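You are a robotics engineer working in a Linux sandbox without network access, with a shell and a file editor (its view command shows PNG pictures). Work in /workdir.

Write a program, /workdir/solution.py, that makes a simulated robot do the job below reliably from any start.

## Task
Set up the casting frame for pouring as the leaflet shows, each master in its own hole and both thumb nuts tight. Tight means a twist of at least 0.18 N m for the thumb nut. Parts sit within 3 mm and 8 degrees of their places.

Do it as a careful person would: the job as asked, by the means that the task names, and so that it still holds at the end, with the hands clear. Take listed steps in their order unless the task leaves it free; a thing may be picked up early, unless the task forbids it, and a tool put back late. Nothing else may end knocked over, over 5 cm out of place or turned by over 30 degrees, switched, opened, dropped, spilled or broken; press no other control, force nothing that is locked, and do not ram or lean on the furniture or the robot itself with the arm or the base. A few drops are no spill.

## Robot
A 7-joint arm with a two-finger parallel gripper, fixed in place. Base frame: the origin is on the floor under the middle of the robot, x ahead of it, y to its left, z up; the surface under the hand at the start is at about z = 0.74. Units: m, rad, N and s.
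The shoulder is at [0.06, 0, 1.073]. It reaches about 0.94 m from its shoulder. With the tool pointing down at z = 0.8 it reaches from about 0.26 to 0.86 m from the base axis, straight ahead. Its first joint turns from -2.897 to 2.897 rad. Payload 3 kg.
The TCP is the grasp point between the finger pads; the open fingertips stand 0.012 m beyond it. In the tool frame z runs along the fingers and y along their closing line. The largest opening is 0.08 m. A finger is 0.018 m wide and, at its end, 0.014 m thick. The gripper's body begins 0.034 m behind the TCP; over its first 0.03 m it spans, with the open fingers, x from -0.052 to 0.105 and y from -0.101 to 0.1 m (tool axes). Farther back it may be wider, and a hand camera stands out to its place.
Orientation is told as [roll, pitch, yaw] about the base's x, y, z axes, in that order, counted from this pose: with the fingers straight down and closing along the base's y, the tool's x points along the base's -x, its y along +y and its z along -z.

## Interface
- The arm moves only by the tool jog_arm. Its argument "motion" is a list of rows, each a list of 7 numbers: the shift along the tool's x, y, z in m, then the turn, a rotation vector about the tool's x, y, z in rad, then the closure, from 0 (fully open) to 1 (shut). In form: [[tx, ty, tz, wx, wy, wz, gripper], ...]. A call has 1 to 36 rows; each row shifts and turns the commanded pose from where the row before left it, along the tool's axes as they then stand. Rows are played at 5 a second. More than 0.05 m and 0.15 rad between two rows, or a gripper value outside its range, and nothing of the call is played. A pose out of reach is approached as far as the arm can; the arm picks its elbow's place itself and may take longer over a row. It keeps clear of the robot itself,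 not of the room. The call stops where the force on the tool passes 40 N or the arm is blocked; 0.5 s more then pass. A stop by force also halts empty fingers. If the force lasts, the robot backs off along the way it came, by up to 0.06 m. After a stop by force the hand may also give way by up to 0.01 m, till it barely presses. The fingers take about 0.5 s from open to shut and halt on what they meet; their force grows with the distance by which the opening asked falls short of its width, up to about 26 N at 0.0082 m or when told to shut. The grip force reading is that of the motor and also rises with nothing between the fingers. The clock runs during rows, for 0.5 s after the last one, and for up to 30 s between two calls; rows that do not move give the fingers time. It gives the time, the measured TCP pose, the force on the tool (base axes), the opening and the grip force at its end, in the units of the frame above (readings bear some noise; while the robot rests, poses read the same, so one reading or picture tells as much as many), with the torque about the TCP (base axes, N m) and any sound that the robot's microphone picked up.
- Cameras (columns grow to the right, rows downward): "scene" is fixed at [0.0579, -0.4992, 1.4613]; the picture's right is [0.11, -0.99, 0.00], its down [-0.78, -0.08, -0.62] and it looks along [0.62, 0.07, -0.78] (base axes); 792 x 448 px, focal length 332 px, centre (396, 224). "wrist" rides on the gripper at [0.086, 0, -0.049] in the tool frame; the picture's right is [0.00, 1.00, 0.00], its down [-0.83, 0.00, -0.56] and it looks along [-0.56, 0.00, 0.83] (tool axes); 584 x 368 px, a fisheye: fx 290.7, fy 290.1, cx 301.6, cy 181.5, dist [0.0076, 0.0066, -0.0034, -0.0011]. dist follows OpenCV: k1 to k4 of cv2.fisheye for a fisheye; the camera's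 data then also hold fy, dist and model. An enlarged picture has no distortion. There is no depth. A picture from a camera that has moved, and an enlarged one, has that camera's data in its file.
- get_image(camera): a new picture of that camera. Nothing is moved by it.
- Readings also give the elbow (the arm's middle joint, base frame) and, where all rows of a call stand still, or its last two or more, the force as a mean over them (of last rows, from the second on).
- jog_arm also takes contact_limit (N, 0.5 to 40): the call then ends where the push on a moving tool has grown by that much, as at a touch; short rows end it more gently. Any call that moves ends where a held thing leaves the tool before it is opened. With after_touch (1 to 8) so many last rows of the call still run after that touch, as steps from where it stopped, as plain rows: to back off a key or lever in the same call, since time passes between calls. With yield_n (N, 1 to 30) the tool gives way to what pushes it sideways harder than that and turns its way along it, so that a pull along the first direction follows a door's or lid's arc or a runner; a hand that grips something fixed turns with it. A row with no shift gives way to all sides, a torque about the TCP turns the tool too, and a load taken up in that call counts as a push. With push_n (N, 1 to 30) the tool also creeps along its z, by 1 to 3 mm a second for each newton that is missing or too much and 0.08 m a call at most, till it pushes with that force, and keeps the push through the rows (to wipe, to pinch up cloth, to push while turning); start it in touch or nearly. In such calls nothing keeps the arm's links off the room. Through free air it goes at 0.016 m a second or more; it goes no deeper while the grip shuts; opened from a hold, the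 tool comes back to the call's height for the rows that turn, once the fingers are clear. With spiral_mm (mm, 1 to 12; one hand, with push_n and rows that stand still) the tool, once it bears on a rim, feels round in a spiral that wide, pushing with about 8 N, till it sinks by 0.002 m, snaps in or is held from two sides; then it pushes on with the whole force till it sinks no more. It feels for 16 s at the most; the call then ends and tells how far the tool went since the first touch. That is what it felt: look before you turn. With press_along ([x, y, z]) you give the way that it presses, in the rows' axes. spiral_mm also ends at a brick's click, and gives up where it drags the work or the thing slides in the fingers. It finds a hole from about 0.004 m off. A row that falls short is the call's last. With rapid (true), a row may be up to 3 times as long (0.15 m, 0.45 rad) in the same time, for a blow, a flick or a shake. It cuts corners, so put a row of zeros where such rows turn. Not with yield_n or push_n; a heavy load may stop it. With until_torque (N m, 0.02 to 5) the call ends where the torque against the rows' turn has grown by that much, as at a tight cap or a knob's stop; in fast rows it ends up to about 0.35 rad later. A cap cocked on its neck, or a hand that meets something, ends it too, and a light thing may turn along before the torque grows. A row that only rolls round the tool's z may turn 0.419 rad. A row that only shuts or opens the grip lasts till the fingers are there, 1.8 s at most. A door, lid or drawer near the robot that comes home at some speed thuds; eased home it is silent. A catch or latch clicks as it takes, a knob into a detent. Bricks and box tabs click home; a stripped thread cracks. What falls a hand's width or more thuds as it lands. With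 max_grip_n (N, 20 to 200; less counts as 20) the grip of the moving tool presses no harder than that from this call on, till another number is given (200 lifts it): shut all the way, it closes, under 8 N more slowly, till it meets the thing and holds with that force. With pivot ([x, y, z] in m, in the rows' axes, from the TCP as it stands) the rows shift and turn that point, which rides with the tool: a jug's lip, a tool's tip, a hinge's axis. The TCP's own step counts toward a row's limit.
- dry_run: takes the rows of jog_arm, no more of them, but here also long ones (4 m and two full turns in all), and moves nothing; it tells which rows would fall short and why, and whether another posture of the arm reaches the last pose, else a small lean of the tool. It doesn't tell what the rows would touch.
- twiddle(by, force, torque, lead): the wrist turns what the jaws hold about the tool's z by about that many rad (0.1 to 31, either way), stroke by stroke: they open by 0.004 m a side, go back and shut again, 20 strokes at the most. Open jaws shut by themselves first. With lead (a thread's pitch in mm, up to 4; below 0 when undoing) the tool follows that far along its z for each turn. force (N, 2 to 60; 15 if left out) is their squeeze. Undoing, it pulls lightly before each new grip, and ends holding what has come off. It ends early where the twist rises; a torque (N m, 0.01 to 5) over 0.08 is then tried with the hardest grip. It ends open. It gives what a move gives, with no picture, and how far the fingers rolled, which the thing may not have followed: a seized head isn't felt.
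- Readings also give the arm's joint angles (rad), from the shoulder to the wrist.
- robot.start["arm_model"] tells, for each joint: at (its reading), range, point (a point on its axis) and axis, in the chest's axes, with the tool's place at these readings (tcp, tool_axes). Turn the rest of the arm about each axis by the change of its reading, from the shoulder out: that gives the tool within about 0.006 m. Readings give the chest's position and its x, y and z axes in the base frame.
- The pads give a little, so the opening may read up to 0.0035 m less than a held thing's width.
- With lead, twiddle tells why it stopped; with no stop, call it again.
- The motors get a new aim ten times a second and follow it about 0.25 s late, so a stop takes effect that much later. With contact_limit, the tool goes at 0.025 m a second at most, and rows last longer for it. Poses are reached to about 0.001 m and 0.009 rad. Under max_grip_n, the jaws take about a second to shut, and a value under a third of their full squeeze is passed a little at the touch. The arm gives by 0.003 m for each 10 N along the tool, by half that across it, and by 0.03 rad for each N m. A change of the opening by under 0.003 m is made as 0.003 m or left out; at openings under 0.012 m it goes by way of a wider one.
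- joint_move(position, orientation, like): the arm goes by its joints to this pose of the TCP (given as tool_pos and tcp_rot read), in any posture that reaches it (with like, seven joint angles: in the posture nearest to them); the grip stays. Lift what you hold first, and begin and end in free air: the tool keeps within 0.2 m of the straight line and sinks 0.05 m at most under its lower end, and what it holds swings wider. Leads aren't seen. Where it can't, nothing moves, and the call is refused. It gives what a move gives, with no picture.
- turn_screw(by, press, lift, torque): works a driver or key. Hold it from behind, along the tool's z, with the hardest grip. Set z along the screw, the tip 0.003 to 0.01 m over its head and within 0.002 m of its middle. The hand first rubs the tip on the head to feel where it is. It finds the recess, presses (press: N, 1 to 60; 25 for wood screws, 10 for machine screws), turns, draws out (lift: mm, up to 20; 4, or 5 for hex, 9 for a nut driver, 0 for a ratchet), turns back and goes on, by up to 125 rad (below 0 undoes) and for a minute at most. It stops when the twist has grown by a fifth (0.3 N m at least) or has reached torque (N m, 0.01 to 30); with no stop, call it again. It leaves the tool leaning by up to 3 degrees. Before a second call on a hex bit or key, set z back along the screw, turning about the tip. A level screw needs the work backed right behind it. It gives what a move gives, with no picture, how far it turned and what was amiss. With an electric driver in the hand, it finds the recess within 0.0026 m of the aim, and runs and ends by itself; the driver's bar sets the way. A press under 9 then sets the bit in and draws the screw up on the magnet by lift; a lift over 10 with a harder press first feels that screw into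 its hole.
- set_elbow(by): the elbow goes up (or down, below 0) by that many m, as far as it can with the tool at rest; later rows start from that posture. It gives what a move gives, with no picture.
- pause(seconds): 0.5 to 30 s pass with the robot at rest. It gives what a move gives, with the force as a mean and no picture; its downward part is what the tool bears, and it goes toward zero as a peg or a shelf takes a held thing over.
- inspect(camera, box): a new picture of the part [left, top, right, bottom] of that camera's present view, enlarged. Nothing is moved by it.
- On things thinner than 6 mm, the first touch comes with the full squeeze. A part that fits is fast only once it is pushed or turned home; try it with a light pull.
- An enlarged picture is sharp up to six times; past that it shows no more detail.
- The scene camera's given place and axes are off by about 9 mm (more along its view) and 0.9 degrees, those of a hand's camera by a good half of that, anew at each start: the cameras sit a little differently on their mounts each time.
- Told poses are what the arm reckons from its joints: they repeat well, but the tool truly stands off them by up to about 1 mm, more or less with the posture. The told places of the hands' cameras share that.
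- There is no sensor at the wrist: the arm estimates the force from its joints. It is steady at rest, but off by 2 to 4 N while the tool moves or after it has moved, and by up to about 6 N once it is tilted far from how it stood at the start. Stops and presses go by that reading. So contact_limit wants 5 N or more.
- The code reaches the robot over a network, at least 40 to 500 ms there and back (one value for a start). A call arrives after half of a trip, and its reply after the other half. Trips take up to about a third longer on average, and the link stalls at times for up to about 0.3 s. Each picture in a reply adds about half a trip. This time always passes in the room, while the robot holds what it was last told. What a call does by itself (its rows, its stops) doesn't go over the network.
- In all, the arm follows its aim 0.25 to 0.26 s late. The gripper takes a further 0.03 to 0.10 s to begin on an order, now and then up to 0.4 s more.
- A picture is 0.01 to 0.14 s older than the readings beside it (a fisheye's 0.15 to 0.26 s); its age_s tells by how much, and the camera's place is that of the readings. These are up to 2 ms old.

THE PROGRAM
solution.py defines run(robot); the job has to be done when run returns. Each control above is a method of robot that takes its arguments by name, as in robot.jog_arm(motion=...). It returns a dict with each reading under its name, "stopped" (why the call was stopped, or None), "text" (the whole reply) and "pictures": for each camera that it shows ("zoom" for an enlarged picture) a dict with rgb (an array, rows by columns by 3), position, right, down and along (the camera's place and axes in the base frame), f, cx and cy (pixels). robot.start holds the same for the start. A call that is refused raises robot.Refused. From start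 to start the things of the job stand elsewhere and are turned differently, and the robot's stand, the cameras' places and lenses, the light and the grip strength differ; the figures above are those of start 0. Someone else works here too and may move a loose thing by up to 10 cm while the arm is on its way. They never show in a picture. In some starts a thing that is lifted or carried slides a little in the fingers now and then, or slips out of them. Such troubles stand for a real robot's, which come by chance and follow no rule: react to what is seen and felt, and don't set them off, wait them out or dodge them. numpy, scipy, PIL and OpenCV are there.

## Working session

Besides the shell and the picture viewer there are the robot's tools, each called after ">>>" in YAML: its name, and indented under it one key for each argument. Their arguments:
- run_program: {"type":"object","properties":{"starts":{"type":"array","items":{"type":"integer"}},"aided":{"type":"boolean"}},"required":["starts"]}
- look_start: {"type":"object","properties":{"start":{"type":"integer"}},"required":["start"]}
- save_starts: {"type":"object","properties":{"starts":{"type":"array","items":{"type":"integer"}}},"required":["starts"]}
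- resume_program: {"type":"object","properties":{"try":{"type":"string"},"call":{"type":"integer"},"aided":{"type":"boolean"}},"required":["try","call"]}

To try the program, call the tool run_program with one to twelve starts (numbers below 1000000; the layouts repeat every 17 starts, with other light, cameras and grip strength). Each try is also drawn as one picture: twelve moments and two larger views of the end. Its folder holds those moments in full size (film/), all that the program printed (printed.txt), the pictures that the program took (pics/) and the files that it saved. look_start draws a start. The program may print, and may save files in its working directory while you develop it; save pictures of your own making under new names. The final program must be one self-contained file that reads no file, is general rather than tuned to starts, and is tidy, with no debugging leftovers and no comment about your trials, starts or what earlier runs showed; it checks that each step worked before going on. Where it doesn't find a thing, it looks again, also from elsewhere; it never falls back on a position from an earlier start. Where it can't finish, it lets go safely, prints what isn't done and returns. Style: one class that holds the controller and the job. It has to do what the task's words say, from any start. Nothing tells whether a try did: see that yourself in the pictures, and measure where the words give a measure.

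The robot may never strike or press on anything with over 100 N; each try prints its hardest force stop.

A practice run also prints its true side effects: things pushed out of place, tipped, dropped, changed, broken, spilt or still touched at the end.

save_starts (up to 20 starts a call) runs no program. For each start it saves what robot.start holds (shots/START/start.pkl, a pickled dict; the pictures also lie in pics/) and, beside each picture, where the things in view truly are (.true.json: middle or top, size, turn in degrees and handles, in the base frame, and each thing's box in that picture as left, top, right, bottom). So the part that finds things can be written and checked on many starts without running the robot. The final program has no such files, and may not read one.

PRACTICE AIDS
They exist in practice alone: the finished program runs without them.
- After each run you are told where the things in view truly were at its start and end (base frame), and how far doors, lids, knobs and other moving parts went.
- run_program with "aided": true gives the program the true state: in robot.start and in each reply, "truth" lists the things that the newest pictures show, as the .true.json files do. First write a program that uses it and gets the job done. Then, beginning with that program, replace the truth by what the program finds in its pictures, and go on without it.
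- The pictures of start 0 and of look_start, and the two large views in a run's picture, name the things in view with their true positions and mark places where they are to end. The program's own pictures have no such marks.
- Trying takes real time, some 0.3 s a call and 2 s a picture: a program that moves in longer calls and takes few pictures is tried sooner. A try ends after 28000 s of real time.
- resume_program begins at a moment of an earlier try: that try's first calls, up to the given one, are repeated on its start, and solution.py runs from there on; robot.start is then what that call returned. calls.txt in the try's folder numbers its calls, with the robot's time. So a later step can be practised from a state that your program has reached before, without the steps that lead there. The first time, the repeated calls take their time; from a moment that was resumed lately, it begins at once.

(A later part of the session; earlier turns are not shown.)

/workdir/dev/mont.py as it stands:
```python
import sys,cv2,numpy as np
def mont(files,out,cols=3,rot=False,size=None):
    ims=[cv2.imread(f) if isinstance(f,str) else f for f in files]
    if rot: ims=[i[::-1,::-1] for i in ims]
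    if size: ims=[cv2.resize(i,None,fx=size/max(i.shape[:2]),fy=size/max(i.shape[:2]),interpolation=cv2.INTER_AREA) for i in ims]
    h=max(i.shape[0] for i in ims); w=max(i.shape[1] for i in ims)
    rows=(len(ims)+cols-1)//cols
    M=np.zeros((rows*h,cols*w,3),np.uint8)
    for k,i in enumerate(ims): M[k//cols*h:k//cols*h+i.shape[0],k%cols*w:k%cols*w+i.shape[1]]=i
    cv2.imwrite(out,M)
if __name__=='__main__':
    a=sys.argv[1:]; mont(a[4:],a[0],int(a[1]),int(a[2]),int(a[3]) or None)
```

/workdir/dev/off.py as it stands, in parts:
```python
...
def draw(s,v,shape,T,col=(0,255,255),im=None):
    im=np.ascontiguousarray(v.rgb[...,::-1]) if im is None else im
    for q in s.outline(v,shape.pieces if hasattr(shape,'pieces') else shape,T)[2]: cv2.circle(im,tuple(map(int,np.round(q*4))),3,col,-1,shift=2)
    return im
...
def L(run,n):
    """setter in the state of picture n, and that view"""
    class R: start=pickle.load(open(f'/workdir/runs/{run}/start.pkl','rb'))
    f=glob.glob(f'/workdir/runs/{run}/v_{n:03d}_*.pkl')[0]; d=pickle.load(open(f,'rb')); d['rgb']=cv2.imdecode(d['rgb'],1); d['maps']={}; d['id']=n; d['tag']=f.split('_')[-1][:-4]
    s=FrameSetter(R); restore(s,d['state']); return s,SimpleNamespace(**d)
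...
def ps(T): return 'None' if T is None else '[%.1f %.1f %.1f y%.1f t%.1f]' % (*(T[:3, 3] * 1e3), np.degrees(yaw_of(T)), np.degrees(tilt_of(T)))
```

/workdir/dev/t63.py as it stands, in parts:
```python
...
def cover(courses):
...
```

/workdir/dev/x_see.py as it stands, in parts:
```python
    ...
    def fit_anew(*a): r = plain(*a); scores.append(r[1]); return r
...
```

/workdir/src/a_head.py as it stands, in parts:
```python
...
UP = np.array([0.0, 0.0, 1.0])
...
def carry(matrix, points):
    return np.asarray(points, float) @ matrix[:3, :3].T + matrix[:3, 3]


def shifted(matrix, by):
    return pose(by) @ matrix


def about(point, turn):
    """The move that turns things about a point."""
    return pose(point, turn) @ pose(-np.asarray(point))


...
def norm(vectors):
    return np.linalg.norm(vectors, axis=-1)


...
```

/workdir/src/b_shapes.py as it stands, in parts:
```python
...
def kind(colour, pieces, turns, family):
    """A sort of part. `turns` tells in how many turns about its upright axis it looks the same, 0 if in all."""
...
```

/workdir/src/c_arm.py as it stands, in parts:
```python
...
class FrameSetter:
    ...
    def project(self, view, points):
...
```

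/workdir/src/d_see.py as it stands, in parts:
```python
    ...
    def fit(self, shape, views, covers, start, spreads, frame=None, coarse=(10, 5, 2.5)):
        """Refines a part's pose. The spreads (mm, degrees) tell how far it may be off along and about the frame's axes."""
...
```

>>> run_program:
  starts: [340,341,342,343,344,345,346,347,348,349,350,351]
  aided: true

```text
start 340: the program ran to its end; ended at 193 s after 78 calls; force stops 0; side effects: none; picture: runs/025_start340/film.png
truly, at the start (base frame, m): casting plate middle [0.638, -0.043, 0.794], turned -88.0 degrees; locating cone middle [0.802, -0.122, 0.754], turned 135.0 degrees; owl master middle [0.618, -0.555, 0.77], turned 51.0 degrees; cat master middle [0.567, -0.214, 0.768], turned -113.0 degrees; rabbit master middle [0.501, -0.138, 0.767], turned 132.0 degrees; penguin master middle [0.784, -0.413, 0.767], turned -34.0 degrees; mushroom master middle [0.739, -0.293, 0.765], turned -140.0 degrees; pawn master middle [0.707, -0.37, 0.769], turned -22.0 degrees; locating cone middle [0.665, -0.511, 0.754], turned 177.0 degrees; long wall middle [0.657, 0.231, 0.782], turned -101.0 degrees; short wall middle [0.563, 0.25, 0.782], turned -101.0 degrees; long wall middle [0.704, 0.221, 0.782], turned -101.0 degrees; short wall middle [0.61, 0.24, 0.782], turned -101.0 degrees; clamp bar middle [0.457, -0.367, 0.746], turned 107.0 degrees; thumb nut middle [0.457, 0.14, 0.747], turned 84.0 degrees; thumb nut middle [0.802, -0.056, 0.747], turned 137.0 degrees
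truly, at the end (base frame, m): casting plate middle [0.638, -0.043, 0.794], turned -88.0 degrees; locating cone middle [0.802, -0.122, 0.754], turned 135.0 degrees; owl master middle [0.618, -0.555, 0.77], turned 51.0 degrees; cat master middle [0.567, -0.214, 0.768], turned -113.0 degrees; penguin master middle [0.784, -0.413, 0.767], turned -34.0 degrees; mushroom master middle [0.739, -0.293, 0.765], turned -140.0 degrees; pawn master middle [0.707, -0.37, 0.769], turned -22.0 degrees; locating cone middle [0.665, -0.511, 0.754], turned 177.0 degrees; long wall middle [0.657, 0.231, 0.782], turned -101.0 degrees; short wall middle [0.563, 0.25, 0.782], turned -101.0 degrees; long wall middle [0.704, 0.221, 0.782], turned -101.0 degrees; short wall middle [0.61, 0.24, 0.782], turned -101.0 degrees; clamp bar middle [0.457, -0.367, 0.746], turned 107.0 degrees; thumb nut middle [0.457, 0.14, 0.747], turned 84.0 degrees; thumb nut middle [0.802, -0.056, 0.747], turned 137.0 degrees; wall holder middle [0.634, 0.236, 0.75], turned -101.0 degrees
mount [-0.7 -3.2  6.6] [-2.3 -7.5 -3.6] table 739.6 gains [102.4 100.   95.2] leaflet True
survey cone:1 mush:1 peng:1 pawn:1 cone:1 rabb:2 owl:2 cat:3 long:1 long:1 shor:1 shor:1 clam:1 thum:1 thum:1
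locate cone:0.5/0.84/t0 rabb:3.0/0.89/t0 mush:1.5/0.76/t0 shor:1.2/0.93/t0 clam:1.2/0.92/t0 thum:0.5/0.90/t0

start 341: the program ran to its end; ended at 186 s after 78 calls; force stops 0; side effects: none; picture: runs/025_start341/film.png
truly, at the start (base frame, m): casting plate middle [0.633, -0.095, 0.794], turned -99.0 degrees; locating cone middle [0.805, -0.371, 0.754], turned 82.0 degrees; owl master middle [0.424, -0.35, 0.77], turned -140.0 degrees; cat master middle [0.779, -0.215, 0.768], turned -67.0 degrees; rabbit master middle [0.502, -0.34, 0.767], turned 150.0 degrees; penguin master middle [0.806, -0.48, 0.767], turned -4.0 degrees; mushroom master middle [0.672, -0.432, 0.759], turned 54.0 degrees; pawn master middle [0.76, -0.052, 0.769], turned 38.0 degrees; locating cone middle [0.517, -0.26, 0.754], turned 29.0 degrees; long wall middle [0.678, 0.182, 0.782], turned -84.0 degrees; short wall middle [0.583, 0.173, 0.782], turned -84.0 degrees; long wall middle [0.726, 0.187, 0.782], turned -84.0 degrees; short wall middle [0.631, 0.177, 0.782], turned -84.0 degrees; clamp bar middle [0.717, -0.371, 0.746], turned -94.0 degrees; thumb nut middle [0.477, -0.083, 0.747], turned 176.0 degrees; thumb nut middle [0.454, 0.018, 0.747], turned -88.0 degrees
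truly, at the end (base frame, m): casting plate middle [0.633, -0.095, 0.794], turned -99.0 degrees; locating cone middle [0.805, -0.371, 0.754], turned 82.0 degrees; cat master middle [0.779, -0.215, 0.768], turned -67.0 degrees; rabbit master middle [0.502, -0.34, 0.767], turned 150.0 degrees; penguin master middle [0.806, -0.48, 0.767], turned -4.0 degrees; pawn master middle [0.76, -0.052, 0.769], turned 38.0 degrees; locating cone middle [0.517, -0.26, 0.754], turned 29.0 degrees; long wall middle [0.678, 0.182, 0.782], turned -84.0 degrees; short wall middle [0.583, 0.173, 0.782], turned -84.0 degrees; long wall middle [0.726, 0.187, 0.782], turned -84.0 degrees; short wall middle [0.631, 0.177, 0.782], turned -84.0 degrees; clamp bar middle [0.717, -0.371, 0.746], turned -94.0 degrees; thumb nut middle [0.477, -0.083, 0.747], turned 176.0 degrees; thumb nut middle [0.454, 0.018, 0.747], turned -88.0 degrees; wall holder middle [0.655, 0.18, 0.75], turned -84.0 degrees; master holder middle [0.605, -0.355, 0.748], turned -90.0 degrees
mount [ 0.5 -2.8 -2.3] [-7.7 -3.4 -7.2] table 739.4 gains [ 97.6 100.  102.4] leaflet True
survey cone:8 mush:2 peng:2 pawn:2 cone:2 rabb:3 owl:2 cat:5 long:1 long:2 shor:1 shor:2 clam:2 thum:4 thum:2
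locate cone:1.8/0.87/t0 pawn:2.1/0.92/t0 rabb:2.7/0.89/t0 long:1.2/0.88/t0 clam:1.4/0.83/t0 thum:1.4/0.89/t0

start 342: the program ran to its end; ended at 195 s after 76 calls; force stops 0; side effects: none; picture: runs/025_start342/film.png
truly, at the start (base frame, m): casting plate middle [0.754, -0.118, 0.794], turned 0.0 degrees; locating cone middle [0.464, -0.407, 0.754], turned -129.0 degrees; owl master middle [0.513, -0.228, 0.77], turned 154.0 degrees; cat master middle [0.583, -0.457, 0.768], turned -13.0 degrees; rabbit master middle [0.764, -0.38, 0.767], turned 102.0 degrees; penguin master middle [0.49, -0.044, 0.767], turned -159.0 degrees; mushroom master middle [0.677, -0.465, 0.765], turned -29.0 degrees; pawn master middle [0.557, -0.1, 0.769], turned 117.0 degrees; locating cone middle [0.868, -0.228, 0.754], turned -2.0 degrees; long wall middle [0.691, 0.286, 0.782], turned -85.0 degrees; short wall middle [0.595, 0.278, 0.782], turned -85.0 degrees; long wall middle [0.739, 0.289, 0.782], turned -85.0 degrees; short wall middle [0.643, 0.282, 0.782], turned -85.0 degrees; clamp bar middle [0.802, -0.42, 0.746], turned -98.0 degrees; thumb nut middle [0.767, -0.003, 0.747], turned -49.0 degrees; thumb nut middle [0.574, 0.028, 0.747], turned -119.0 degrees
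truly, at the end (base frame, m): casting plate middle [0.754, -0.118, 0.794], turned 0.0 degrees; locating cone middle [0.464, -0.407, 0.754], turned -129.0 degrees; owl master middle [0.513, -0.228, 0.77], turned 154.0 degrees; cat master middle [0.583, -0.457, 0.768], turned -13.0 degrees; rabbit master middle [0.764, -0.38, 0.767], turned 102.0 degrees; penguin master middle [0.49, -0.044, 0.767], turned -159.0 degrees; mushroom master middle [0.677, -0.465, 0.765], turned -29.0 degrees; pawn master middle [0.557, -0.1, 0.769], turned 117.0 degrees; locating cone middle [0.868, -0.228, 0.754], turned -2.0 degrees; long wall middle [0.691, 0.286, 0.782], turned -85.0 degrees; short wall middle [0.595, 0.278, 0.782], turned -85.0 degrees; long wall middle [0.739, 0.289, 0.782], turned -85.0 degrees; short wall middle [0.643, 0.282, 0.782], turned -85.0 degrees; clamp bar middle [0.802, -0.42, 0.746], turned -98.0 degrees; thumb nut middle [0.767, -0.003, 0.747], turned -49.0 degrees; thumb nut middle [0.574, 0.028, 0.747], turned -119.0 degrees
mount [  5.    2.1 -13.5] [ 0.1 -2.8 -1.4] table 740.6 gains [101.9 100.   94.7] leaflet True
survey cone:2 mush:2 peng:1 pawn:1 cone:9 rabb:2 owl:2 cat:4 long:1 long:2 shor:1 shor:1 clam:2 thum:1 thum:1
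locate cone:1.0/0.89/t0 mush:0.8/0.79/t0 owl:1.4/0.80/t0 shor:0.8/0.93/t0 clam:0.8/0.91/t0 thum:0.9/0.85/t0

start 343: the program ran to its end; ended at 174 s after 82 calls; force stops 0; side effects: none; picture: runs/025_start343/film.png
truly, at the start (base frame, m): casting plate middle [0.615, -0.086, 0.794], turned -95.0 degrees; locating cone middle [0.525, -0.406, 0.754], turned 168.0 degrees; owl master middle [0.368, -0.259, 0.77], turned -138.0 degrees; cat master middle [0.795, -0.327, 0.768], turned 70.0 degrees; rabbit master middle [0.785, -0.168, 0.767], turned 171.0 degrees; penguin master middle [0.494, -0.25, 0.767], turned 12.0 degrees; mushroom master middle [0.799, -0.394, 0.765], turned -170.0 degrees; pawn master middle [0.46, -0.327, 0.769], turned -146.0 degrees; locating cone middle [0.679, -0.301, 0.754], turned 116.0 degrees; long wall middle [0.659, 0.18, 0.782], turned -82.0 degrees; short wall middle [0.564, 0.167, 0.782], turned -82.0 degrees; long wall middle [0.707, 0.186, 0.782], turned -82.0 degrees; short wall middle [0.611, 0.174, 0.782], turned -82.0 degrees; clamp bar middle [0.721, -0.35, 0.746], turned -107.0 degrees; thumb nut middle [0.475, 0.122, 0.747], turned 61.0 degrees; thumb nut middle [0.764, -0.038, 0.747], turned -89.0 degrees
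truly, at the end (base frame, m): casting plate middle [0.615, -0.086, 0.794], turned -95.0 degrees; locating cone middle [0.525, -0.406, 0.754], turned 168.0 degrees; owl master middle [0.368, -0.259, 0.77], turned -138.0 degrees; cat master middle [0.795, -0.327, 0.768], turned 70.0 degrees; rabbit master middle [0.785, -0.168, 0.767], turned 171.0 degrees; penguin master middle [0.494, -0.25, 0.767], turned 12.0 degrees; mushroom master middle [0.799, -0.394, 0.765], turned -170.0 degrees; pawn master middle [0.46, -0.327, 0.769], turned -146.0 degrees; locating cone middle [0.679, -0.301, 0.754], turned 116.0 degrees; long wall middle [0.659, 0.18, 0.782], turned -82.0 degrees; short wall middle [0.564, 0.167, 0.782], turned -82.0 degrees; long wall middle [0.707, 0.186, 0.782], turned -82.0 degrees; short wall middle [0.611, 0.174, 0.782], turned -82.0 degrees; clamp bar middle [0.721, -0.35, 0.746], turned -107.0 degrees; thumb nut middle [0.475, 0.122, 0.747], turned 61.0 degrees; thumb nut middle [0.764, -0.038, 0.747], turned -89.0 degrees
mount [-3.4  1.4  4.2] [2.5 8.2 6.2] table 739.8 gains [ 99.4 100.  104.1] leaflet True
survey cone:4 mush:2 peng:1 pawn:0 cone:2 rabb:4 owl:2 cat:4 long:1 long:2 shor:2 shor:2 clam:2 thum:4 thum:2
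locate cone:1.0/0.76/t0 owl:2.1/0.93/t0 peng:1.8/0.88/t0 shor:1.7/0.92/t0 clam:1.4/0.89/t0 thum:1.5/0.88/t0

start 344: the program ran to its end; ended at 176 s after 78 calls; force stops 0; side effects: none; picture: runs/025_start344/film.png
truly, at the start (base frame, m): casting plate middle [0.703, 0.005, 0.794], turned 91.0 degrees; locating cone middle [0.513, 0.01, 0.754], turned -103.0 degrees; owl master middle [0.725, -0.317, 0.77], turned -79.0 degrees; cat master middle [0.844, -0.442, 0.768], turned -147.0 degrees; rabbit master middle [0.845, -0.093, 0.767], turned 64.0 degrees; penguin master middle [0.548, -0.329, 0.767], turned 179.0 degrees; mushroom master middle [0.841, -0.385, 0.765], turned 111.0 degrees; pawn master middle [0.566, -0.187, 0.769], turned -65.0 degrees; locating cone middle [0.715, -0.165, 0.754], turned -148.0 degrees; long wall middle [0.614, 0.26, 0.782], turned -98.0 degrees; short wall middle [0.519, 0.274, 0.782], turned -98.0 degrees; long wall middle [0.662, 0.254, 0.782], turned -98.0 degrees; short wall middle [0.567, 0.267, 0.782], turned -98.0 degrees; clamp bar middle [0.802, -0.289, 0.746], turned 67.0 degrees; thumb nut middle [0.563, -0.113, 0.747], turned 20.0 degrees; thumb nut middle [0.814, -0.031, 0.747], turned -32.0 degrees
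truly, at the end (base frame, m): casting plate middle [0.703, 0.005, 0.794], turned 91.0 degrees; locating cone middle [0.513, 0.01, 0.754], turned -103.0 degrees; owl master middle [0.725, -0.317, 0.77], turned -79.0 degrees; cat master middle [0.844, -0.442, 0.768], turned -147.0 degrees; rabbit master middle [0.845, -0.093, 0.767], turned 64.0 degrees; penguin master middle [0.548, -0.329, 0.767], turned 179.0 degrees; mushroom master middle [0.841, -0.385, 0.765], turned 111.0 degrees; pawn master middle [0.566, -0.187, 0.769], turned -65.0 degrees; locating cone middle [0.715, -0.165, 0.754], turned -148.0 degrees; long wall middle [0.614, 0.26, 0.782], turned -98.0 degrees; short wall middle [0.519, 0.274, 0.782], turned -98.0 degrees; long wall middle [0.662, 0.254, 0.782], turned -98.0 degrees; clamp bar middle [0.802, -0.289, 0.746], turned 67.0 degrees; thumb nut middle [0.563, -0.113, 0.747], turned 20.0 degrees; thumb nut middle [0.814, -0.031, 0.747], turned -32.0 degrees; master holder middle [0.655, -0.305, 0.748], turned -90.0 degrees
mount [ 0.8 -3.7 -0.4] [2.2 3.5 1.2] table 739.1 gains [100.8 100.  103.4] leaflet True
survey cone:5 mush:3 peng:1 pawn:2 cone:5 rabb:2 owl:1 cat:2 long:3 long:1 shor:1 shor:1 clam:3 thum:2 thum:2
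locate cone:0.9/0.85/t0 pawn:1.1/0.90/t0 mush:1.7/0.69/t0 shor:1.0/0.94/t0 clam:1.3/0.93/t0 thum:0.9/0.86/t0

start 345: the program ran to its end; ended at 179 s after 78 calls; force stops 0; side effects: none; picture: runs/025_start345/film.png
truly, at the start (base frame, m): casting plate middle [0.662, 0.012, 0.794], turned -90.0 degrees; locating cone middle [0.808, -0.177, 0.754], turned -7.0 degrees; owl master middle [0.711, -0.381, 0.77], turned -104.0 degrees; cat master middle [0.82, 0.038, 0.768], turned 178.0 degrees; rabbit master middle [0.754, -0.172, 0.767], turned 79.0 degrees; penguin master middle [0.521, -0.36, 0.767], turned -77.0 degrees; mushroom master middle [0.522, 0.008, 0.765], turned -35.0 degrees; pawn master middle [0.516, -0.064, 0.769], turned -99.0 degrees; locating cone middle [0.698, -0.251, 0.754], turned -103.0 degrees; long wall middle [0.659, 0.33, 0.782], turned -103.0 degrees; short wall middle [0.566, 0.351, 0.782], turned -103.0 degrees; long wall middle [0.706, 0.319, 0.782], turned -103.0 degrees; short wall middle [0.612, 0.34, 0.782], turned -103.0 degrees; clamp bar middle [0.434, -0.218, 0.746], turned 52.0 degrees; thumb nut middle [0.776, 0.149, 0.747], turned 65.0 degrees; thumb nut middle [0.552, 0.109, 0.747], turned -62.0 degrees
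truly, at the end (base frame, m): casting plate middle [0.662, 0.012, 0.794], turned -90.0 degrees; locating cone middle [0.808, -0.177, 0.754], turned -7.0 degrees; owl master middle [0.711, -0.381, 0.77], turned -104.0 degrees; cat master middle [0.82, 0.038, 0.768], turned 178.0 degrees; rabbit master middle [0.754, -0.172, 0.767], turned 79.0 degrees; penguin master middle [0.521, -0.36, 0.767], turned -77.0 degrees; mushroom master middle [0.522, 0.008, 0.765], turned -35.0 degrees; pawn master middle [0.516, -0.064, 0.769], turned -99.0 degrees; locating cone middle [0.698, -0.251, 0.754], turned -103.0 degrees; long wall middle [0.659, 0.33, 0.782], turned -103.0 degrees; short wall middle [0.566, 0.351, 0.782], turned -103.0 degrees; long wall middle [0.706, 0.319, 0.782], turned -103.0 degrees; short wall middle [0.612, 0.34, 0.782], turned -103.0 degrees; clamp bar middle [0.434, -0.218, 0.746], turned 52.0 degrees; thumb nut middle [0.776, 0.149, 0.747], turned 65.0 degrees; thumb nut middle [0.552, 0.109, 0.747], turned -62.0 degrees
mount [-3.2  0.4 -9.6] [-5.2 -4.3  4. ] table 739.8 gains [102.7 100.   99.8] leaflet True
survey cone:1 mush:1 peng:1 pawn:0 cone:1 rabb:2 owl:1 cat:2 long:1 long:1 shor:1 shor:1 clam:1 thum:1 thum:0
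locate cone:0.7/0.93/t0 pawn:0.7/0.97/t0 peng:0.6/0.90/t0 shor:1.5/0.92/t0 clam:0.5/0.97/t0 thum:0.9/0.93/t0

start 346: the program ran to its end; ended at 176 s after 78 calls; force stops 0; side effects: none; picture: runs/025_start346/film.png
truly, at the start (base frame, m): casting plate middle [0.667, -0.075, 0.794], turned -91.0 degrees; locating cone middle [0.809, -0.138, 0.754], turned -47.0 degrees; owl master middle [0.488, -0.304, 0.77], turned -96.0 degrees; cat master middle [0.617, -0.531, 0.768], turned -154.0 degrees; rabbit master middle [0.491, -0.464, 0.767], turned 81.0 degrees; penguin master middle [0.541, -0.536, 0.767], turned 146.0 degrees; mushroom master middle [0.711, -0.449, 0.765], turned -164.0 degrees; pawn master middle [0.808, -0.025, 0.769], turned -141.0 degrees; locating cone middle [0.775, -0.471, 0.754], turned 102.0 degrees; long wall middle [0.686, 0.246, 0.782], turned -67.0 degrees; short wall middle [0.597, 0.208, 0.782], turned -67.0 degrees; long wall middle [0.73, 0.265, 0.782], turned -67.0 degrees; short wall middle [0.641, 0.227, 0.782], turned -67.0 degrees; clamp bar middle [0.801, -0.391, 0.746], turned -80.0 degrees; thumb nut middle [0.549, -0.121, 0.747], turned -2.0 degrees; thumb nut middle [0.506, -0.021, 0.747], turned 4.0 degrees
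truly, at the end (base frame, m): casting plate middle [0.667, -0.075, 0.794], turned -91.0 degrees; locating cone middle [0.809, -0.138, 0.754], turned -47.0 degrees; owl master middle [0.488, -0.304, 0.77], turned -96.0 degrees; pawn master middle [0.808, -0.025, 0.769], turned -141.0 degrees; long wall middle [0.686, 0.246, 0.782], turned -67.0 degrees; short wall middle [0.597, 0.208, 0.782], turned -67.0 degrees; long wall middle [0.73, 0.265, 0.782], turned -67.0 degrees; short wall middle [0.641, 0.227, 0.782], turned -67.0 degrees; clamp bar middle [0.801, -0.391, 0.746], turned -80.0 degrees; thumb nut middle [0.549, -0.121, 0.747], turned -2.0 degrees; thumb nut middle [0.506, -0.021, 0.747], turned 4.0 degrees; master holder middle [0.605, -0.355, 0.748], turned -90.0 degrees; wall holder middle [0.664, 0.236, 0.75], turned -67.0 degrees
mount [ 2.4 -1.5  1.1] [  7.7 -10.5   0.4] table 740.0 gains [108.2 100.   92.1] leaflet True
survey cone:1 mush:2 peng:1 pawn:0 cone:2 rabb:3 owl:1 cat:2 long:0 long:1 shor:1 shor:1 clam:0 thum:1 thum:0
locate cone:1.2/0.88/t0 rabb:3.2/0.91/t0 owl:1.9/0.87/t0 long:0.9/0.90/t0 clam:1.2/0.95/t0 thum:1.8/0.87/t0

start 347: the program ran to its end; ended at 203 s after 78 calls; force stops 0; side effects: none; picture: runs/025_start347/film.png
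truly, at the start (base frame, m): casting plate middle [0.656, -0.209, 0.794], turned -94.0 degrees; locating cone middle [0.449, -0.32, 0.754], turned 143.0 degrees; owl master middle [0.437, -0.471, 0.77], turned -94.0 degrees; cat master middle [0.468, -0.193, 0.768], turned -139.0 degrees; rabbit master middle [0.808, -0.281, 0.767], turned -177.0 degrees; penguin master middle [0.721, -0.37, 0.767], turned -4.0 degrees; mushroom master middle [0.668, -0.599, 0.752], turned -73.0 degrees; pawn master middle [0.799, -0.13, 0.769], turned -44.0 degrees; locating cone middle [0.805, -0.383, 0.754], turned 156.0 degrees; long wall middle [0.689, 0.101, 0.782], turned -125.0 degrees; short wall middle [0.61, 0.157, 0.782], turned -125.0 degrees; long wall middle [0.728, 0.073, 0.782], turned -125.0 degrees; short wall middle [0.649, 0.129, 0.782], turned -125.0 degrees; clamp bar middle [0.734, -0.531, 0.746], turned -105.0 degrees; thumb nut middle [0.803, -0.214, 0.747], turned 35.0 degrees; thumb nut middle [0.532, -0.242, 0.747], turned -161.0 degrees
truly, at the end (base frame, m): casting plate middle [0.656, -0.209, 0.794], turned -94.0 degrees; locating cone middle [0.449, -0.32, 0.754], turned 143.0 degrees; owl master middle [0.437, -0.471, 0.77], turned -94.0 degrees; cat master middle [0.468, -0.193, 0.768], turned -139.0 degrees; rabbit master middle [0.808, -0.281, 0.767], turned -177.0 degrees; penguin master middle [0.721, -0.37, 0.767], turned -4.0 degrees; mushroom master middle [0.668, -0.599, 0.752], turned -73.0 degrees; pawn master middle [0.799, -0.13, 0.769], turned -44.0 degrees; locating cone middle [0.805, -0.383, 0.754], turned 156.0 degrees; long wall middle [0.689, 0.101, 0.782], turned -125.0 degrees; long wall middle [0.728, 0.073, 0.782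], turned -125.0 degrees; clamp bar middle [0.734, -0.531, 0.746], turned -105.0 degrees; thumb nut middle [0.803, -0.214, 0.747], turned 35.0 degrees; thumb nut middle [0.532, -0.242, 0.747], turned -161.0 degrees; master holder middle [0.605, -0.455, 0.748], turned -90.0 degrees; wall holder middle [0.669, 0.115, 0.75], turned -125.0 degrees
mount [-4.  -1.3 -7.7] [ 2.4  3.3 -1.8] table 739.5 gains [ 98.5 100.  107.6] leaflet True
survey cone:1 mush:3 peng:0 pawn:1 cone:1 rabb:5 owl:1 cat:3 long:1 long:1 shor:1 shor:1 clam:1 thum:1 thum:1
locate cone:1.8/0.89/t0 mush:1.1/0.87/t85 owl:1.3/0.91/t0 shor:1.0/0.91/t0 clam:1.1/0.96/t0 thum:1.2/0.89/t0

start 348: the program ran to its end; ended at 181 s after 82 calls; force stops 0; side effects: none; picture: runs/025_start348/film.png
truly, at the start (base frame, m): casting plate middle [0.532, 0.5, 0.794], turned -42.0 degrees; locating cone middle [0.73, 0.479, 0.754], turned 5.0 degrees; owl master middle [0.913, 0.214, 0.77], turned -169.0 degrees; cat master middle [0.483, 0.373, 0.768], turned 2.0 degrees; rabbit master middle [0.598, 0.212, 0.749], turned -4.0 degrees; penguin master middle [0.443, 0.214, 0.767], turned 160.0 degrees; mushroom master middle [0.508, 0.123, 0.765], turned -82.0 degrees; pawn master middle [0.439, 0.328, 0.769], turned 47.0 degrees; locating cone middle [0.615, 0.065, 0.754], turned 122.0 degrees; long wall middle [0.283, 0.628, 0.782], turned -77.0 degrees; short wall middle [0.19, 0.606, 0.782], turned -77.0 degrees; long wall middle [0.33, 0.639, 0.782], turned -77.0 degrees; short wall middle [0.236, 0.617, 0.782], turned -77.0 degrees; clamp bar middle [0.761, 0.357, 0.746], turned -56.0 degrees; thumb nut middle [0.665, 0.555, 0.747], turned -135.0 degrees; thumb nut middle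 [0.338, 0.422, 0.747], turned 28.0 degrees
truly, at the end (base frame, m): casting plate middle [0.532, 0.5, 0.794], turned -42.0 degrees; locating cone middle [0.73, 0.479, 0.754], turned 5.0 degrees; owl master middle [0.913, 0.214, 0.77], turned -169.0 degrees; cat master middle [0.483, 0.373, 0.768], turned 2.0 degrees; rabbit master middle [0.598, 0.212, 0.749], turned -4.0 degrees; penguin master middle [0.443, 0.214, 0.767], turned 160.0 degrees; mushroom master middle [0.508, 0.123, 0.765], turned -82.0 degrees; pawn master middle [0.439, 0.328, 0.769], turned 47.0 degrees; locating cone middle [0.615, 0.065, 0.754], turned 122.0 degrees; long wall middle [0.283, 0.628, 0.782], turned -77.0 degrees; short wall middle [0.19, 0.606, 0.782], turned -77.0 degrees; long wall middle [0.33, 0.639, 0.782], turned -77.0 degrees; short wall middle [0.236, 0.617, 0.782], turned -77.0 degrees; clamp bar middle [0.761, 0.357, 0.746], turned -56.0 degrees; thumb nut middle [0.665, 0.555, 0.747], turned -135.0 degrees; thumb nut middle [0.338, 0.422, 0.747], turned 28.0 degrees
mount [-1.6 -1.9 -4.1] [ -8.1  -1.3 -12.5] table 739.5 gains [105.9 100.   91.2] leaflet True
survey cone:2 mush:2 peng:2 pawn:3 cone:2 rabb:3 owl:4 cat:4 long:2 long:3 shor:2 shor:2 clam:2 thum:2 thum:2
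locate cone:1.8/0.89/t0 owl:2.6/0.92/t0 pawn:1.6/0.91/t0 long:1.6/0.92/t0 clam:1.4/0.97/t0 thum:1.4/0.93/t0

start 349: the program ran to its end; ended at 164 s after 78 calls; force stops 0; side effects: none; picture: runs/025_start349/film.png
truly, at the start (base frame, m): casting plate middle [0.7, -0.129, 0.794], turned -86.0 degrees; locating cone middle [0.371, -0.398, 0.754], turned 177.0 degrees; owl master middle [0.874, -0.356, 0.77], turned -133.0 degrees; cat master middle [0.415, -0.207, 0.768], turned -53.0 degrees; rabbit master middle [0.558, -0.064, 0.767], turned 92.0 degrees; penguin master middle [0.761, -0.45, 0.767], turned -136.0 degrees; mushroom master middle [0.584, -0.165, 0.765], turned -4.0 degrees; pawn master middle [0.525, -0.009, 0.769], turned 142.0 degrees; locating cone middle [0.391, -0.296, 0.754], turned -155.0 degrees; long wall middle [0.739, 0.192, 0.782], turned -81.0 degrees; short wall middle [0.644, 0.177, 0.782], turned -81.0 degrees; long wall middle [0.786, 0.199, 0.782], turned -81.0 degrees; short wall middle [0.691, 0.185, 0.782], turned -81.0 degrees; clamp bar middle [0.715, -0.425, 0.746], turned -90.0 degrees; thumb nut middle [0.533, -0.246, 0.747], turned -13.0 degrees; thumb nut middle [0.472, -0.073, 0.747], turned -71.0 degrees
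truly, at the end (base frame, m): casting plate middle [0.7, -0.129, 0.794], turned -86.0 degrees; owl master middle [0.874, -0.356, 0.77], turned -133.0 degrees; cat master middle [0.415, -0.207, 0.768], turned -53.0 degrees; rabbit master middle [0.558, -0.064, 0.767], turned 92.0 degrees; penguin master middle [0.761, -0.45, 0.767], turned -136.0 degrees; mushroom master middle [0.584, -0.165, 0.765], turned -4.0 degrees; pawn master middle [0.525, -0.009, 0.769], turned 142.0 degrees; long wall middle [0.739, 0.192, 0.782], turned -81.0 degrees; short wall middle [0.644, 0.177, 0.782], turned -81.0 degrees; long wall middle [0.786, 0.199, 0.782], turned -81.0 degrees; short wall middle [0.691, 0.185, 0.782], turned -81.0 degrees; clamp bar middle [0.715, -0.425, 0.746], turned -90.0 degrees; thumb nut middle [0.533, -0.246, 0.747], turned -13.0 degrees; thumb nut middle [0.472, -0.073, 0.747], turned -71.0 degrees; wall holder middle [0.715, 0.188, 0.75], turned -81.0 degrees; master holder middle [0.605, -0.405, 0.748], turned -90.0 degrees
mount [-2.3 -2.7  2.8] [ 8.6 10.3  0.2] table 740.5 gains [101.8 100.   94.7] leaflet True
survey cone:2 mush:1 peng:1 pawn:2 cone:5 rabb:3 owl:2 cat:1 long:1 long:1 shor:2 shor:2 clam:2 thum:1 thum:1
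locate cone:2.2/0.71/t0 cat:1.0/0.88/t0 owl:1.9/0.89/t0 shor:2.1/0.96/t0 clam:1.0/0.89/t0 thum:1.5/0.88/t0

start 350: the program ran to its end; ended at 249 s after 99 calls; force stops 0; side effects: none; picture: runs/025_start350/film.png
truly, at the start (base frame, m): casting plate middle [0.66, 0.015, 0.794], turned -90.0 degrees; locating cone middle [0.771, -0.011, 0.754], turned 167.0 degrees; owl master middle [0.472, -0.331, 0.77], turned 154.0 degrees; cat master middle [0.797, -0.376, 0.768], turned -157.0 degrees; rabbit master middle [0.663, -0.385, 0.767], turned -173.0 degrees; penguin master middle [0.413, -0.107, 0.767], turned 104.0 degrees; mushroom master middle [0.71, -0.185, 0.765], turned 97.0 degrees; pawn master middle [0.557, 0.133, 0.769], turned -100.0 degrees; locating cone middle [0.455, -0.062, 0.754], turned -78.0 degrees; long wall middle [0.551, 0.304, 0.782], turned -89.0 degrees; short wall middle [0.455, 0.303, 0.782], turned -89.0 degrees; long wall middle [0.599, 0.304, 0.782], turned -89.0 degrees; short wall middle [0.503, 0.303, 0.782], turned -89.0 degrees; clamp bar middle [0.824, -0.295, 0.746], turned -168.0 degrees; thumb nut middle [0.513, 0.045, 0.747], turned -144.0 degrees; thumb nut middle [0.403, 0.047, 0.747], turned -72.0 degrees
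truly, at the end (base frame, m): casting plate middle [0.66, 0.015, 0.794], turned -90.0 degrees; locating cone middle [0.771, -0.011, 0.754], turned 167.0 degrees; owl master middle [0.472, -0.331, 0.77], turned 154.0 degrees; cat master middle [0.797, -0.376, 0.768], turned -157.0 degrees; rabbit master middle [0.663, -0.385, 0.767], turned -173.0 degrees; penguin master middle [0.413, -0.107, 0.767], turned 104.0 degrees; mushroom master middle [0.71, -0.185, 0.765], turned 97.0 degrees; pawn master middle [0.557, 0.133, 0.769], turned -100.0 degrees; locating cone middle [0.455, -0.062, 0.754], turned -78.0 degrees; long wall middle [0.551, 0.304, 0.782], turned -89.0 degrees; short wall middle [0.455, 0.303, 0.782], turned -89.0 degrees; long wall middle [0.599, 0.304, 0.782], turned -89.0 degrees; short wall middle [0.503, 0.303, 0.782], turned -89.0 degrees; clamp bar middle [0.824, -0.295, 0.746], turned -168.0 degrees; thumb nut middle [0.513, 0.045, 0.747], turned -144.0 degrees; thumb nut middle [0.403, 0.047, 0.747], turned -72.0 degrees
mount [5.5 1.4 6.5] [-2.4  2.7 -3.3] table 740.0 gains [ 93.3 100.  108.7] leaflet True
survey cone:1 mush:2 peng:1 pawn:1 cone:3 rabb:2 owl:2 cat:2 long:2 long:1 shor:2 shor:2 clam:1 thum:2 thum:1
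locate cone:1.4/0.86/t0 peng:1.6/0.91/t0 rabb:2.3/0.92/t0 long:1.0/0.86/t0 clam:1.0/0.89/t4 thum:1.7/0.81/t4

start 351: the program ran to its end; ended at 231 s after 98 calls; force stops 0; side effects: none; picture: runs/025_start351/film.png
truly, at the start (base frame, m): casting plate middle [0.65, 0.17, 0.794], turned -93.0 degrees; locating cone middle [0.59, -0.261, 0.754], turned -68.0 degrees; owl master middle [0.503, -0.068, 0.77], turned 154.0 degrees; cat master middle [0.478, -0.134, 0.768], turned 126.0 degrees; rabbit master middle [0.796, -0.067, 0.767], turned 166.0 degrees; penguin master middle [0.812, 0.189, 0.767], turned -168.0 degrees; mushroom master middle [0.84, -0.003, 0.765], turned -6.0 degrees; pawn master middle [0.372, 0.048, 0.769], turned 99.0 degrees; locating cone middle [0.753, 0.034, 0.754], turned 174.0 degrees; long wall middle [0.683, 0.446, 0.782], turned -89.0 degrees; short wall middle [0.587, 0.444, 0.782], turned -89.0 degrees; long wall middle [0.731, 0.447, 0.782], turned -89.0 degrees; short wall middle [0.635, 0.445, 0.782], turned -89.0 degrees; clamp bar middle [0.741, -0.143, 0.746], turned 91.0 degrees; thumb nut middle [0.496, 0.018, 0.747], turned -69.0 degrees; thumb nut middle [0.449, 0.274, 0.747], turned 123.0 degrees
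truly, at the end (base frame, m): casting plate middle [0.65, 0.17, 0.794], turned -93.0 degrees; locating cone middle [0.59, -0.261, 0.754], turned -68.0 degrees; owl master middle [0.503, -0.068, 0.77], turned 154.0 degrees; cat master middle [0.478, -0.134, 0.768], turned 126.0 degrees; rabbit master middle [0.796, -0.067, 0.767], turned 166.0 degrees; penguin master middle [0.812, 0.189, 0.767], turned -168.0 degrees; mushroom master middle [0.84, -0.003, 0.765], turned -6.0 degrees; pawn master middle [0.372, 0.048, 0.769], turned 99.0 degrees; locating cone middle [0.753, 0.034, 0.754], turned 174.0 degrees; long wall middle [0.683, 0.446, 0.782], turned -89.0 degrees; short wall middle [0.587, 0.444, 0.782], turned -89.0 degrees; long wall middle [0.731, 0.447, 0.782], turned -89.0 degrees; short wall middle [0.635, 0.445, 0.782], turned -89.0 degrees; clamp bar middle [0.741, -0.143, 0.746], turned 91.0 degrees; thumb nut middle [0.496, 0.018, 0.747], turned -69.0 degrees; thumb nut middle [0.449, 0.274, 0.747], turned 123.0 degrees
mount [ 1.6  4.9 -3.7] [-5.9 -6.  -6. ] table 739.4 gains [ 96.5 100.  100.6] leaflet True
survey cone:1 mush:3 peng:2 pawn:1 cone:1 rabb:2 owl:2 cat:2 long:1 long:2 shor:2 shor:1 clam:1 thum:1 thum:1
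locate cone:0.4/0.87/t0 owl:1.4/0.88/t0 rabb:2.7/0.89/t0 long:1.6/0.88/t0 clam:1.3/0.94/t0 thum:0.6/0.79/t0
```

```bash
cd /workdir && for r in 025_start350 025_start351 025_start343 025_start348; do echo == $r; cut -c1-260 runs/$r/log.txt; done
```

```text
== 025_start350
   2.2 #2  empty_hand 
  46.2 #22  calibrate True n8 mount [5.5 1.4 6.5] [-2.4  2.7 -3.3] plate [661.2 14.6 740.0 y-90.1 t0.0]
  82.5 #42  fit_plate v18 0.73 moved [0.4 -1.0 -0.0 y-0.0 t0.0]
  82.5 #42  spot_parts v11 missing ['thumb nut'] tilted ['rabbit[668.1 -398.9 739.6 y-10.3 t34.0]', 'thumb nut[514.7 45.8 739.9 y-5.0 t8.0]']
 144.3 #62  fit_plate v18 0.71 moved [0.0 0.3 -0.0 y-0.1 t0.0]
 144.3 #62  spot_parts v11 missing [] tilted []
 172.2 #68  fit_anew v31 [456.4 -62.0 740.2 y-8.9 t0.0] 0.86
 183.4 #74  fit_anew v34 [414.6 -107.4 740.1 y103.5 t0.1] 0.91
 197.9 #80  fit_anew v37 [664.2 -383.1 740.2 y-173.0 t0.0] 0.92
 214.5 #86  fit_anew v40 [551.7 303.4 746.3 y90.5 t0.1] 0.86
 230.8 #92  fit_anew v43 [824.4 -294.4 740.8 y12.0 t3.6] 0.89
 248.5 #99  fit_anew v46 [404.8 46.0 739.8 y-5.2 t4.2] 0.81
 248.5 #99  END real 356
== 025_start351
   2.0 #2  empty_hand 
  46.6 #22  calibrate True n8 mount [ 1.6  4.9 -3.7] [-5.9 -6.  -6. ] plate [649.5 169.9 739.4 y-92.6 t0.0]
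  79.6 #42  fit_plate v18 0.73 moved [0.7 -0.6 -0.0 y-0.1 t0.0]
  79.6 #42  spot_parts v11 missing ['pawn'] tilted []
 136.1 #62  fit_plate v18 0.75 moved [0.0 0.2 -0.0 y0.1 t0.0]
 136.1 #62  spot_parts v11 missing [] tilted []
 163.2 #68  fit_anew v31 [589.7 -260.9 739.8 y-6.7 t0.0] 0.87
 174.3 #74  fit_anew v34 [501.9 -68.5 739.6 y153.9 t0.0] 0.88
 187.7 #80  fit_anew v37 [795.7 -64.5 739.6 y166.6 t0.0] 0.89
 201.9 #86  fit_anew v40 [681.6 446.5 745.6 y91.2 t0.1] 0.88
 216.0 #92  fit_anew v43 [740.1 -142.5 739.3 y90.6 t0.0] 0.94
 222.3 #93  travel miss [ 2.4  2.4 -0.2] [1.293, 0.07, -0.63, 2.491, 0.206, 0.651, 0.89]
 230.2 #98  fit_anew v46 [448.5 274.0 739.6 y-130.8 t0.0] 0.79
 230.2 #98  END real 350
== 025_start343
   1.6 #2  empty_hand 
  39.8 #22  calibrate True n8 mount [-3.4  1.4  4.2] [2.5 8.2 6.2] plate [615.7 -87.2 739.8 y-95.3 t0.0]
  68.0 #42  fit_plate v18 0.66 moved [0.6 -1.0 -0.0 y0.0 t0.0]
  68.0 #42  spot_parts v11 missing [] tilted ['cone[528.1 -410.6 744.9 y-147.3 t23.7]', 'cone[680.6 -302.1 741.7 y0.5 t8.6]', 'rabbit[790.0 -171.8 741.2 y96.9 t21.5]', 'thumb nut[480.6 122.5 744.4 y-65.1 t32.1]']
 108.2 #48  fit_anew v21 [525.8 -406.6 740.1 y-22.0 t0.0] 0.76
 117.2 #54  fit_anew v24 [369.8 -259.9 739.8 y-137.8 t0.0] 0.93
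 128.4 #60  fit_anew v27 [495.4 -251.2 740.0 y12.4 t0.0] 0.88
 140.5 #66  fit_anew v30 [612.5 173.2 745.9 y97.4 t0.0] 0.92
 154.0 #72  fit_anew v33 [721.7 -351.2 739.9 y73.2 t0.0] 0.89
 171.7 #80       ! joint_move  force: [0.4, -0.5, -0.3] wrist_torque: [0.04, 0.05, 0.11] width: 0.0799 joint angles: [0.255, -0.176, -0.014, 2.602, -0.133, 0.77, -0.941]
 171.7 #80  change_posture 
 173.5 #82  fit_anew v36 [476.5 122.2 740.0 y-129.8 t0.0] 0.88
 173.5 #82  END real 310
== 025_start348
   1.6 #2  empty_hand 
  54.1 #26  calibrate True n8 mount [-1.6 -1.9 -4.1] [ -8.1  -1.3 -12.5] plate [532.9 498.6 739.5 y-42.4 t0.0]
  83.2 #46  fit_plate v20 0.70 moved [0.5 -1.2 -0.1 y-0.0 t0.0]
  83.2 #46  spot_parts v13 missing [] tilted ['rabbit[613.7 230.6 749.3 y153.3 t87.8]']
 116.8 #52  fit_anew v23 [730.7 477.4 739.8 y10.7 t0.0] 0.89
 129.5 #58  fit_anew v26 [913.6 211.6 739.7 y-169.1 t0.0] 0.92
 143.1 #64  fit_anew v29 [439.5 326.5 739.8 y-17.0 t0.0] 0.91
 154.6 #70  fit_anew v32 [331.0 637.6 745.8 y102.9 t0.2] 0.92
 167.9 #76  fit_anew v35 [761.5 355.8 739.5 y123.9 t0.0] 0.97
 181.1 #82  fit_anew v38 [338.5 420.7 739.7 y6.4 t0.0] 0.93
 181.1 #82  END real 294
```

```bash
cd /workdir/dev && cat > t65.py <<'E'
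from off import *
run='025_start350'; ims=[]
for n0,k in (43,12),(46,13):
    s,_=L(run,n0); vs=[L(run,i)[1] for i in range(n0,n0+3)]
    p=min(s.parts[k:k+2],key=lambda p:norm(s.project(vs[0],carry(p.pose,p.kind.middle))-vs[0].centre*0-np.array(vs[0].rgb.shape[:2])/2)) if k==13 else s.parts[k]
    pt=carry(p.pose,p.kind.middle)
    pl,sc=s.fit_anew(p.kind,vs,pt,[p.pose],p); print(p.name,ps(p.pose),ps(pl),sc,pl[2,:3])
    covers=[s.cover(v,pt,p) for v in vs]
    skew=np.cross(pl[:3,2],UP); lv=about(carry(pl,p.kind.middle),skew)@pl; gap=carry(lv,p.kind.corners)[:,2].min()-s.table
    fl,sc2=s.fit(p.kind,vs,covers,shifted(lv,-gap*UP),(9,9,.1,.1,.1,20),coarse=()); print(gap,ps(fl),sc2)
    for v in vs: ims.append(draw(s,v,p.kind,fl,(255,255,0),draw(s,v,p.kind,pl)))
mont(ims,'../m.png',3,False,584)
E
python3 t65.py
```

```text
clamp bar [824.5 -295.8 740.0 y11.9 t0.0] [824.4 -294.4 740.8 y12.0 t3.6] 0.892928270843833 [-0.    0.06  1.  ]
0.0008020629626767084 [824.6 -295.0 740.2 y12.0 t0.0] 0.8451246922705269
thumb nut [404.1 46.0 740.0 y-25.1 t0.0] [404.8 46.0 739.8 y-5.2 t4.2] 0.8059773139720245 [ 0.03 -0.06  1.  ]
-0.00020698512221550835 [404.5 46.6 739.9 y-0.8 t0.0] 0.7820449774969409
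```

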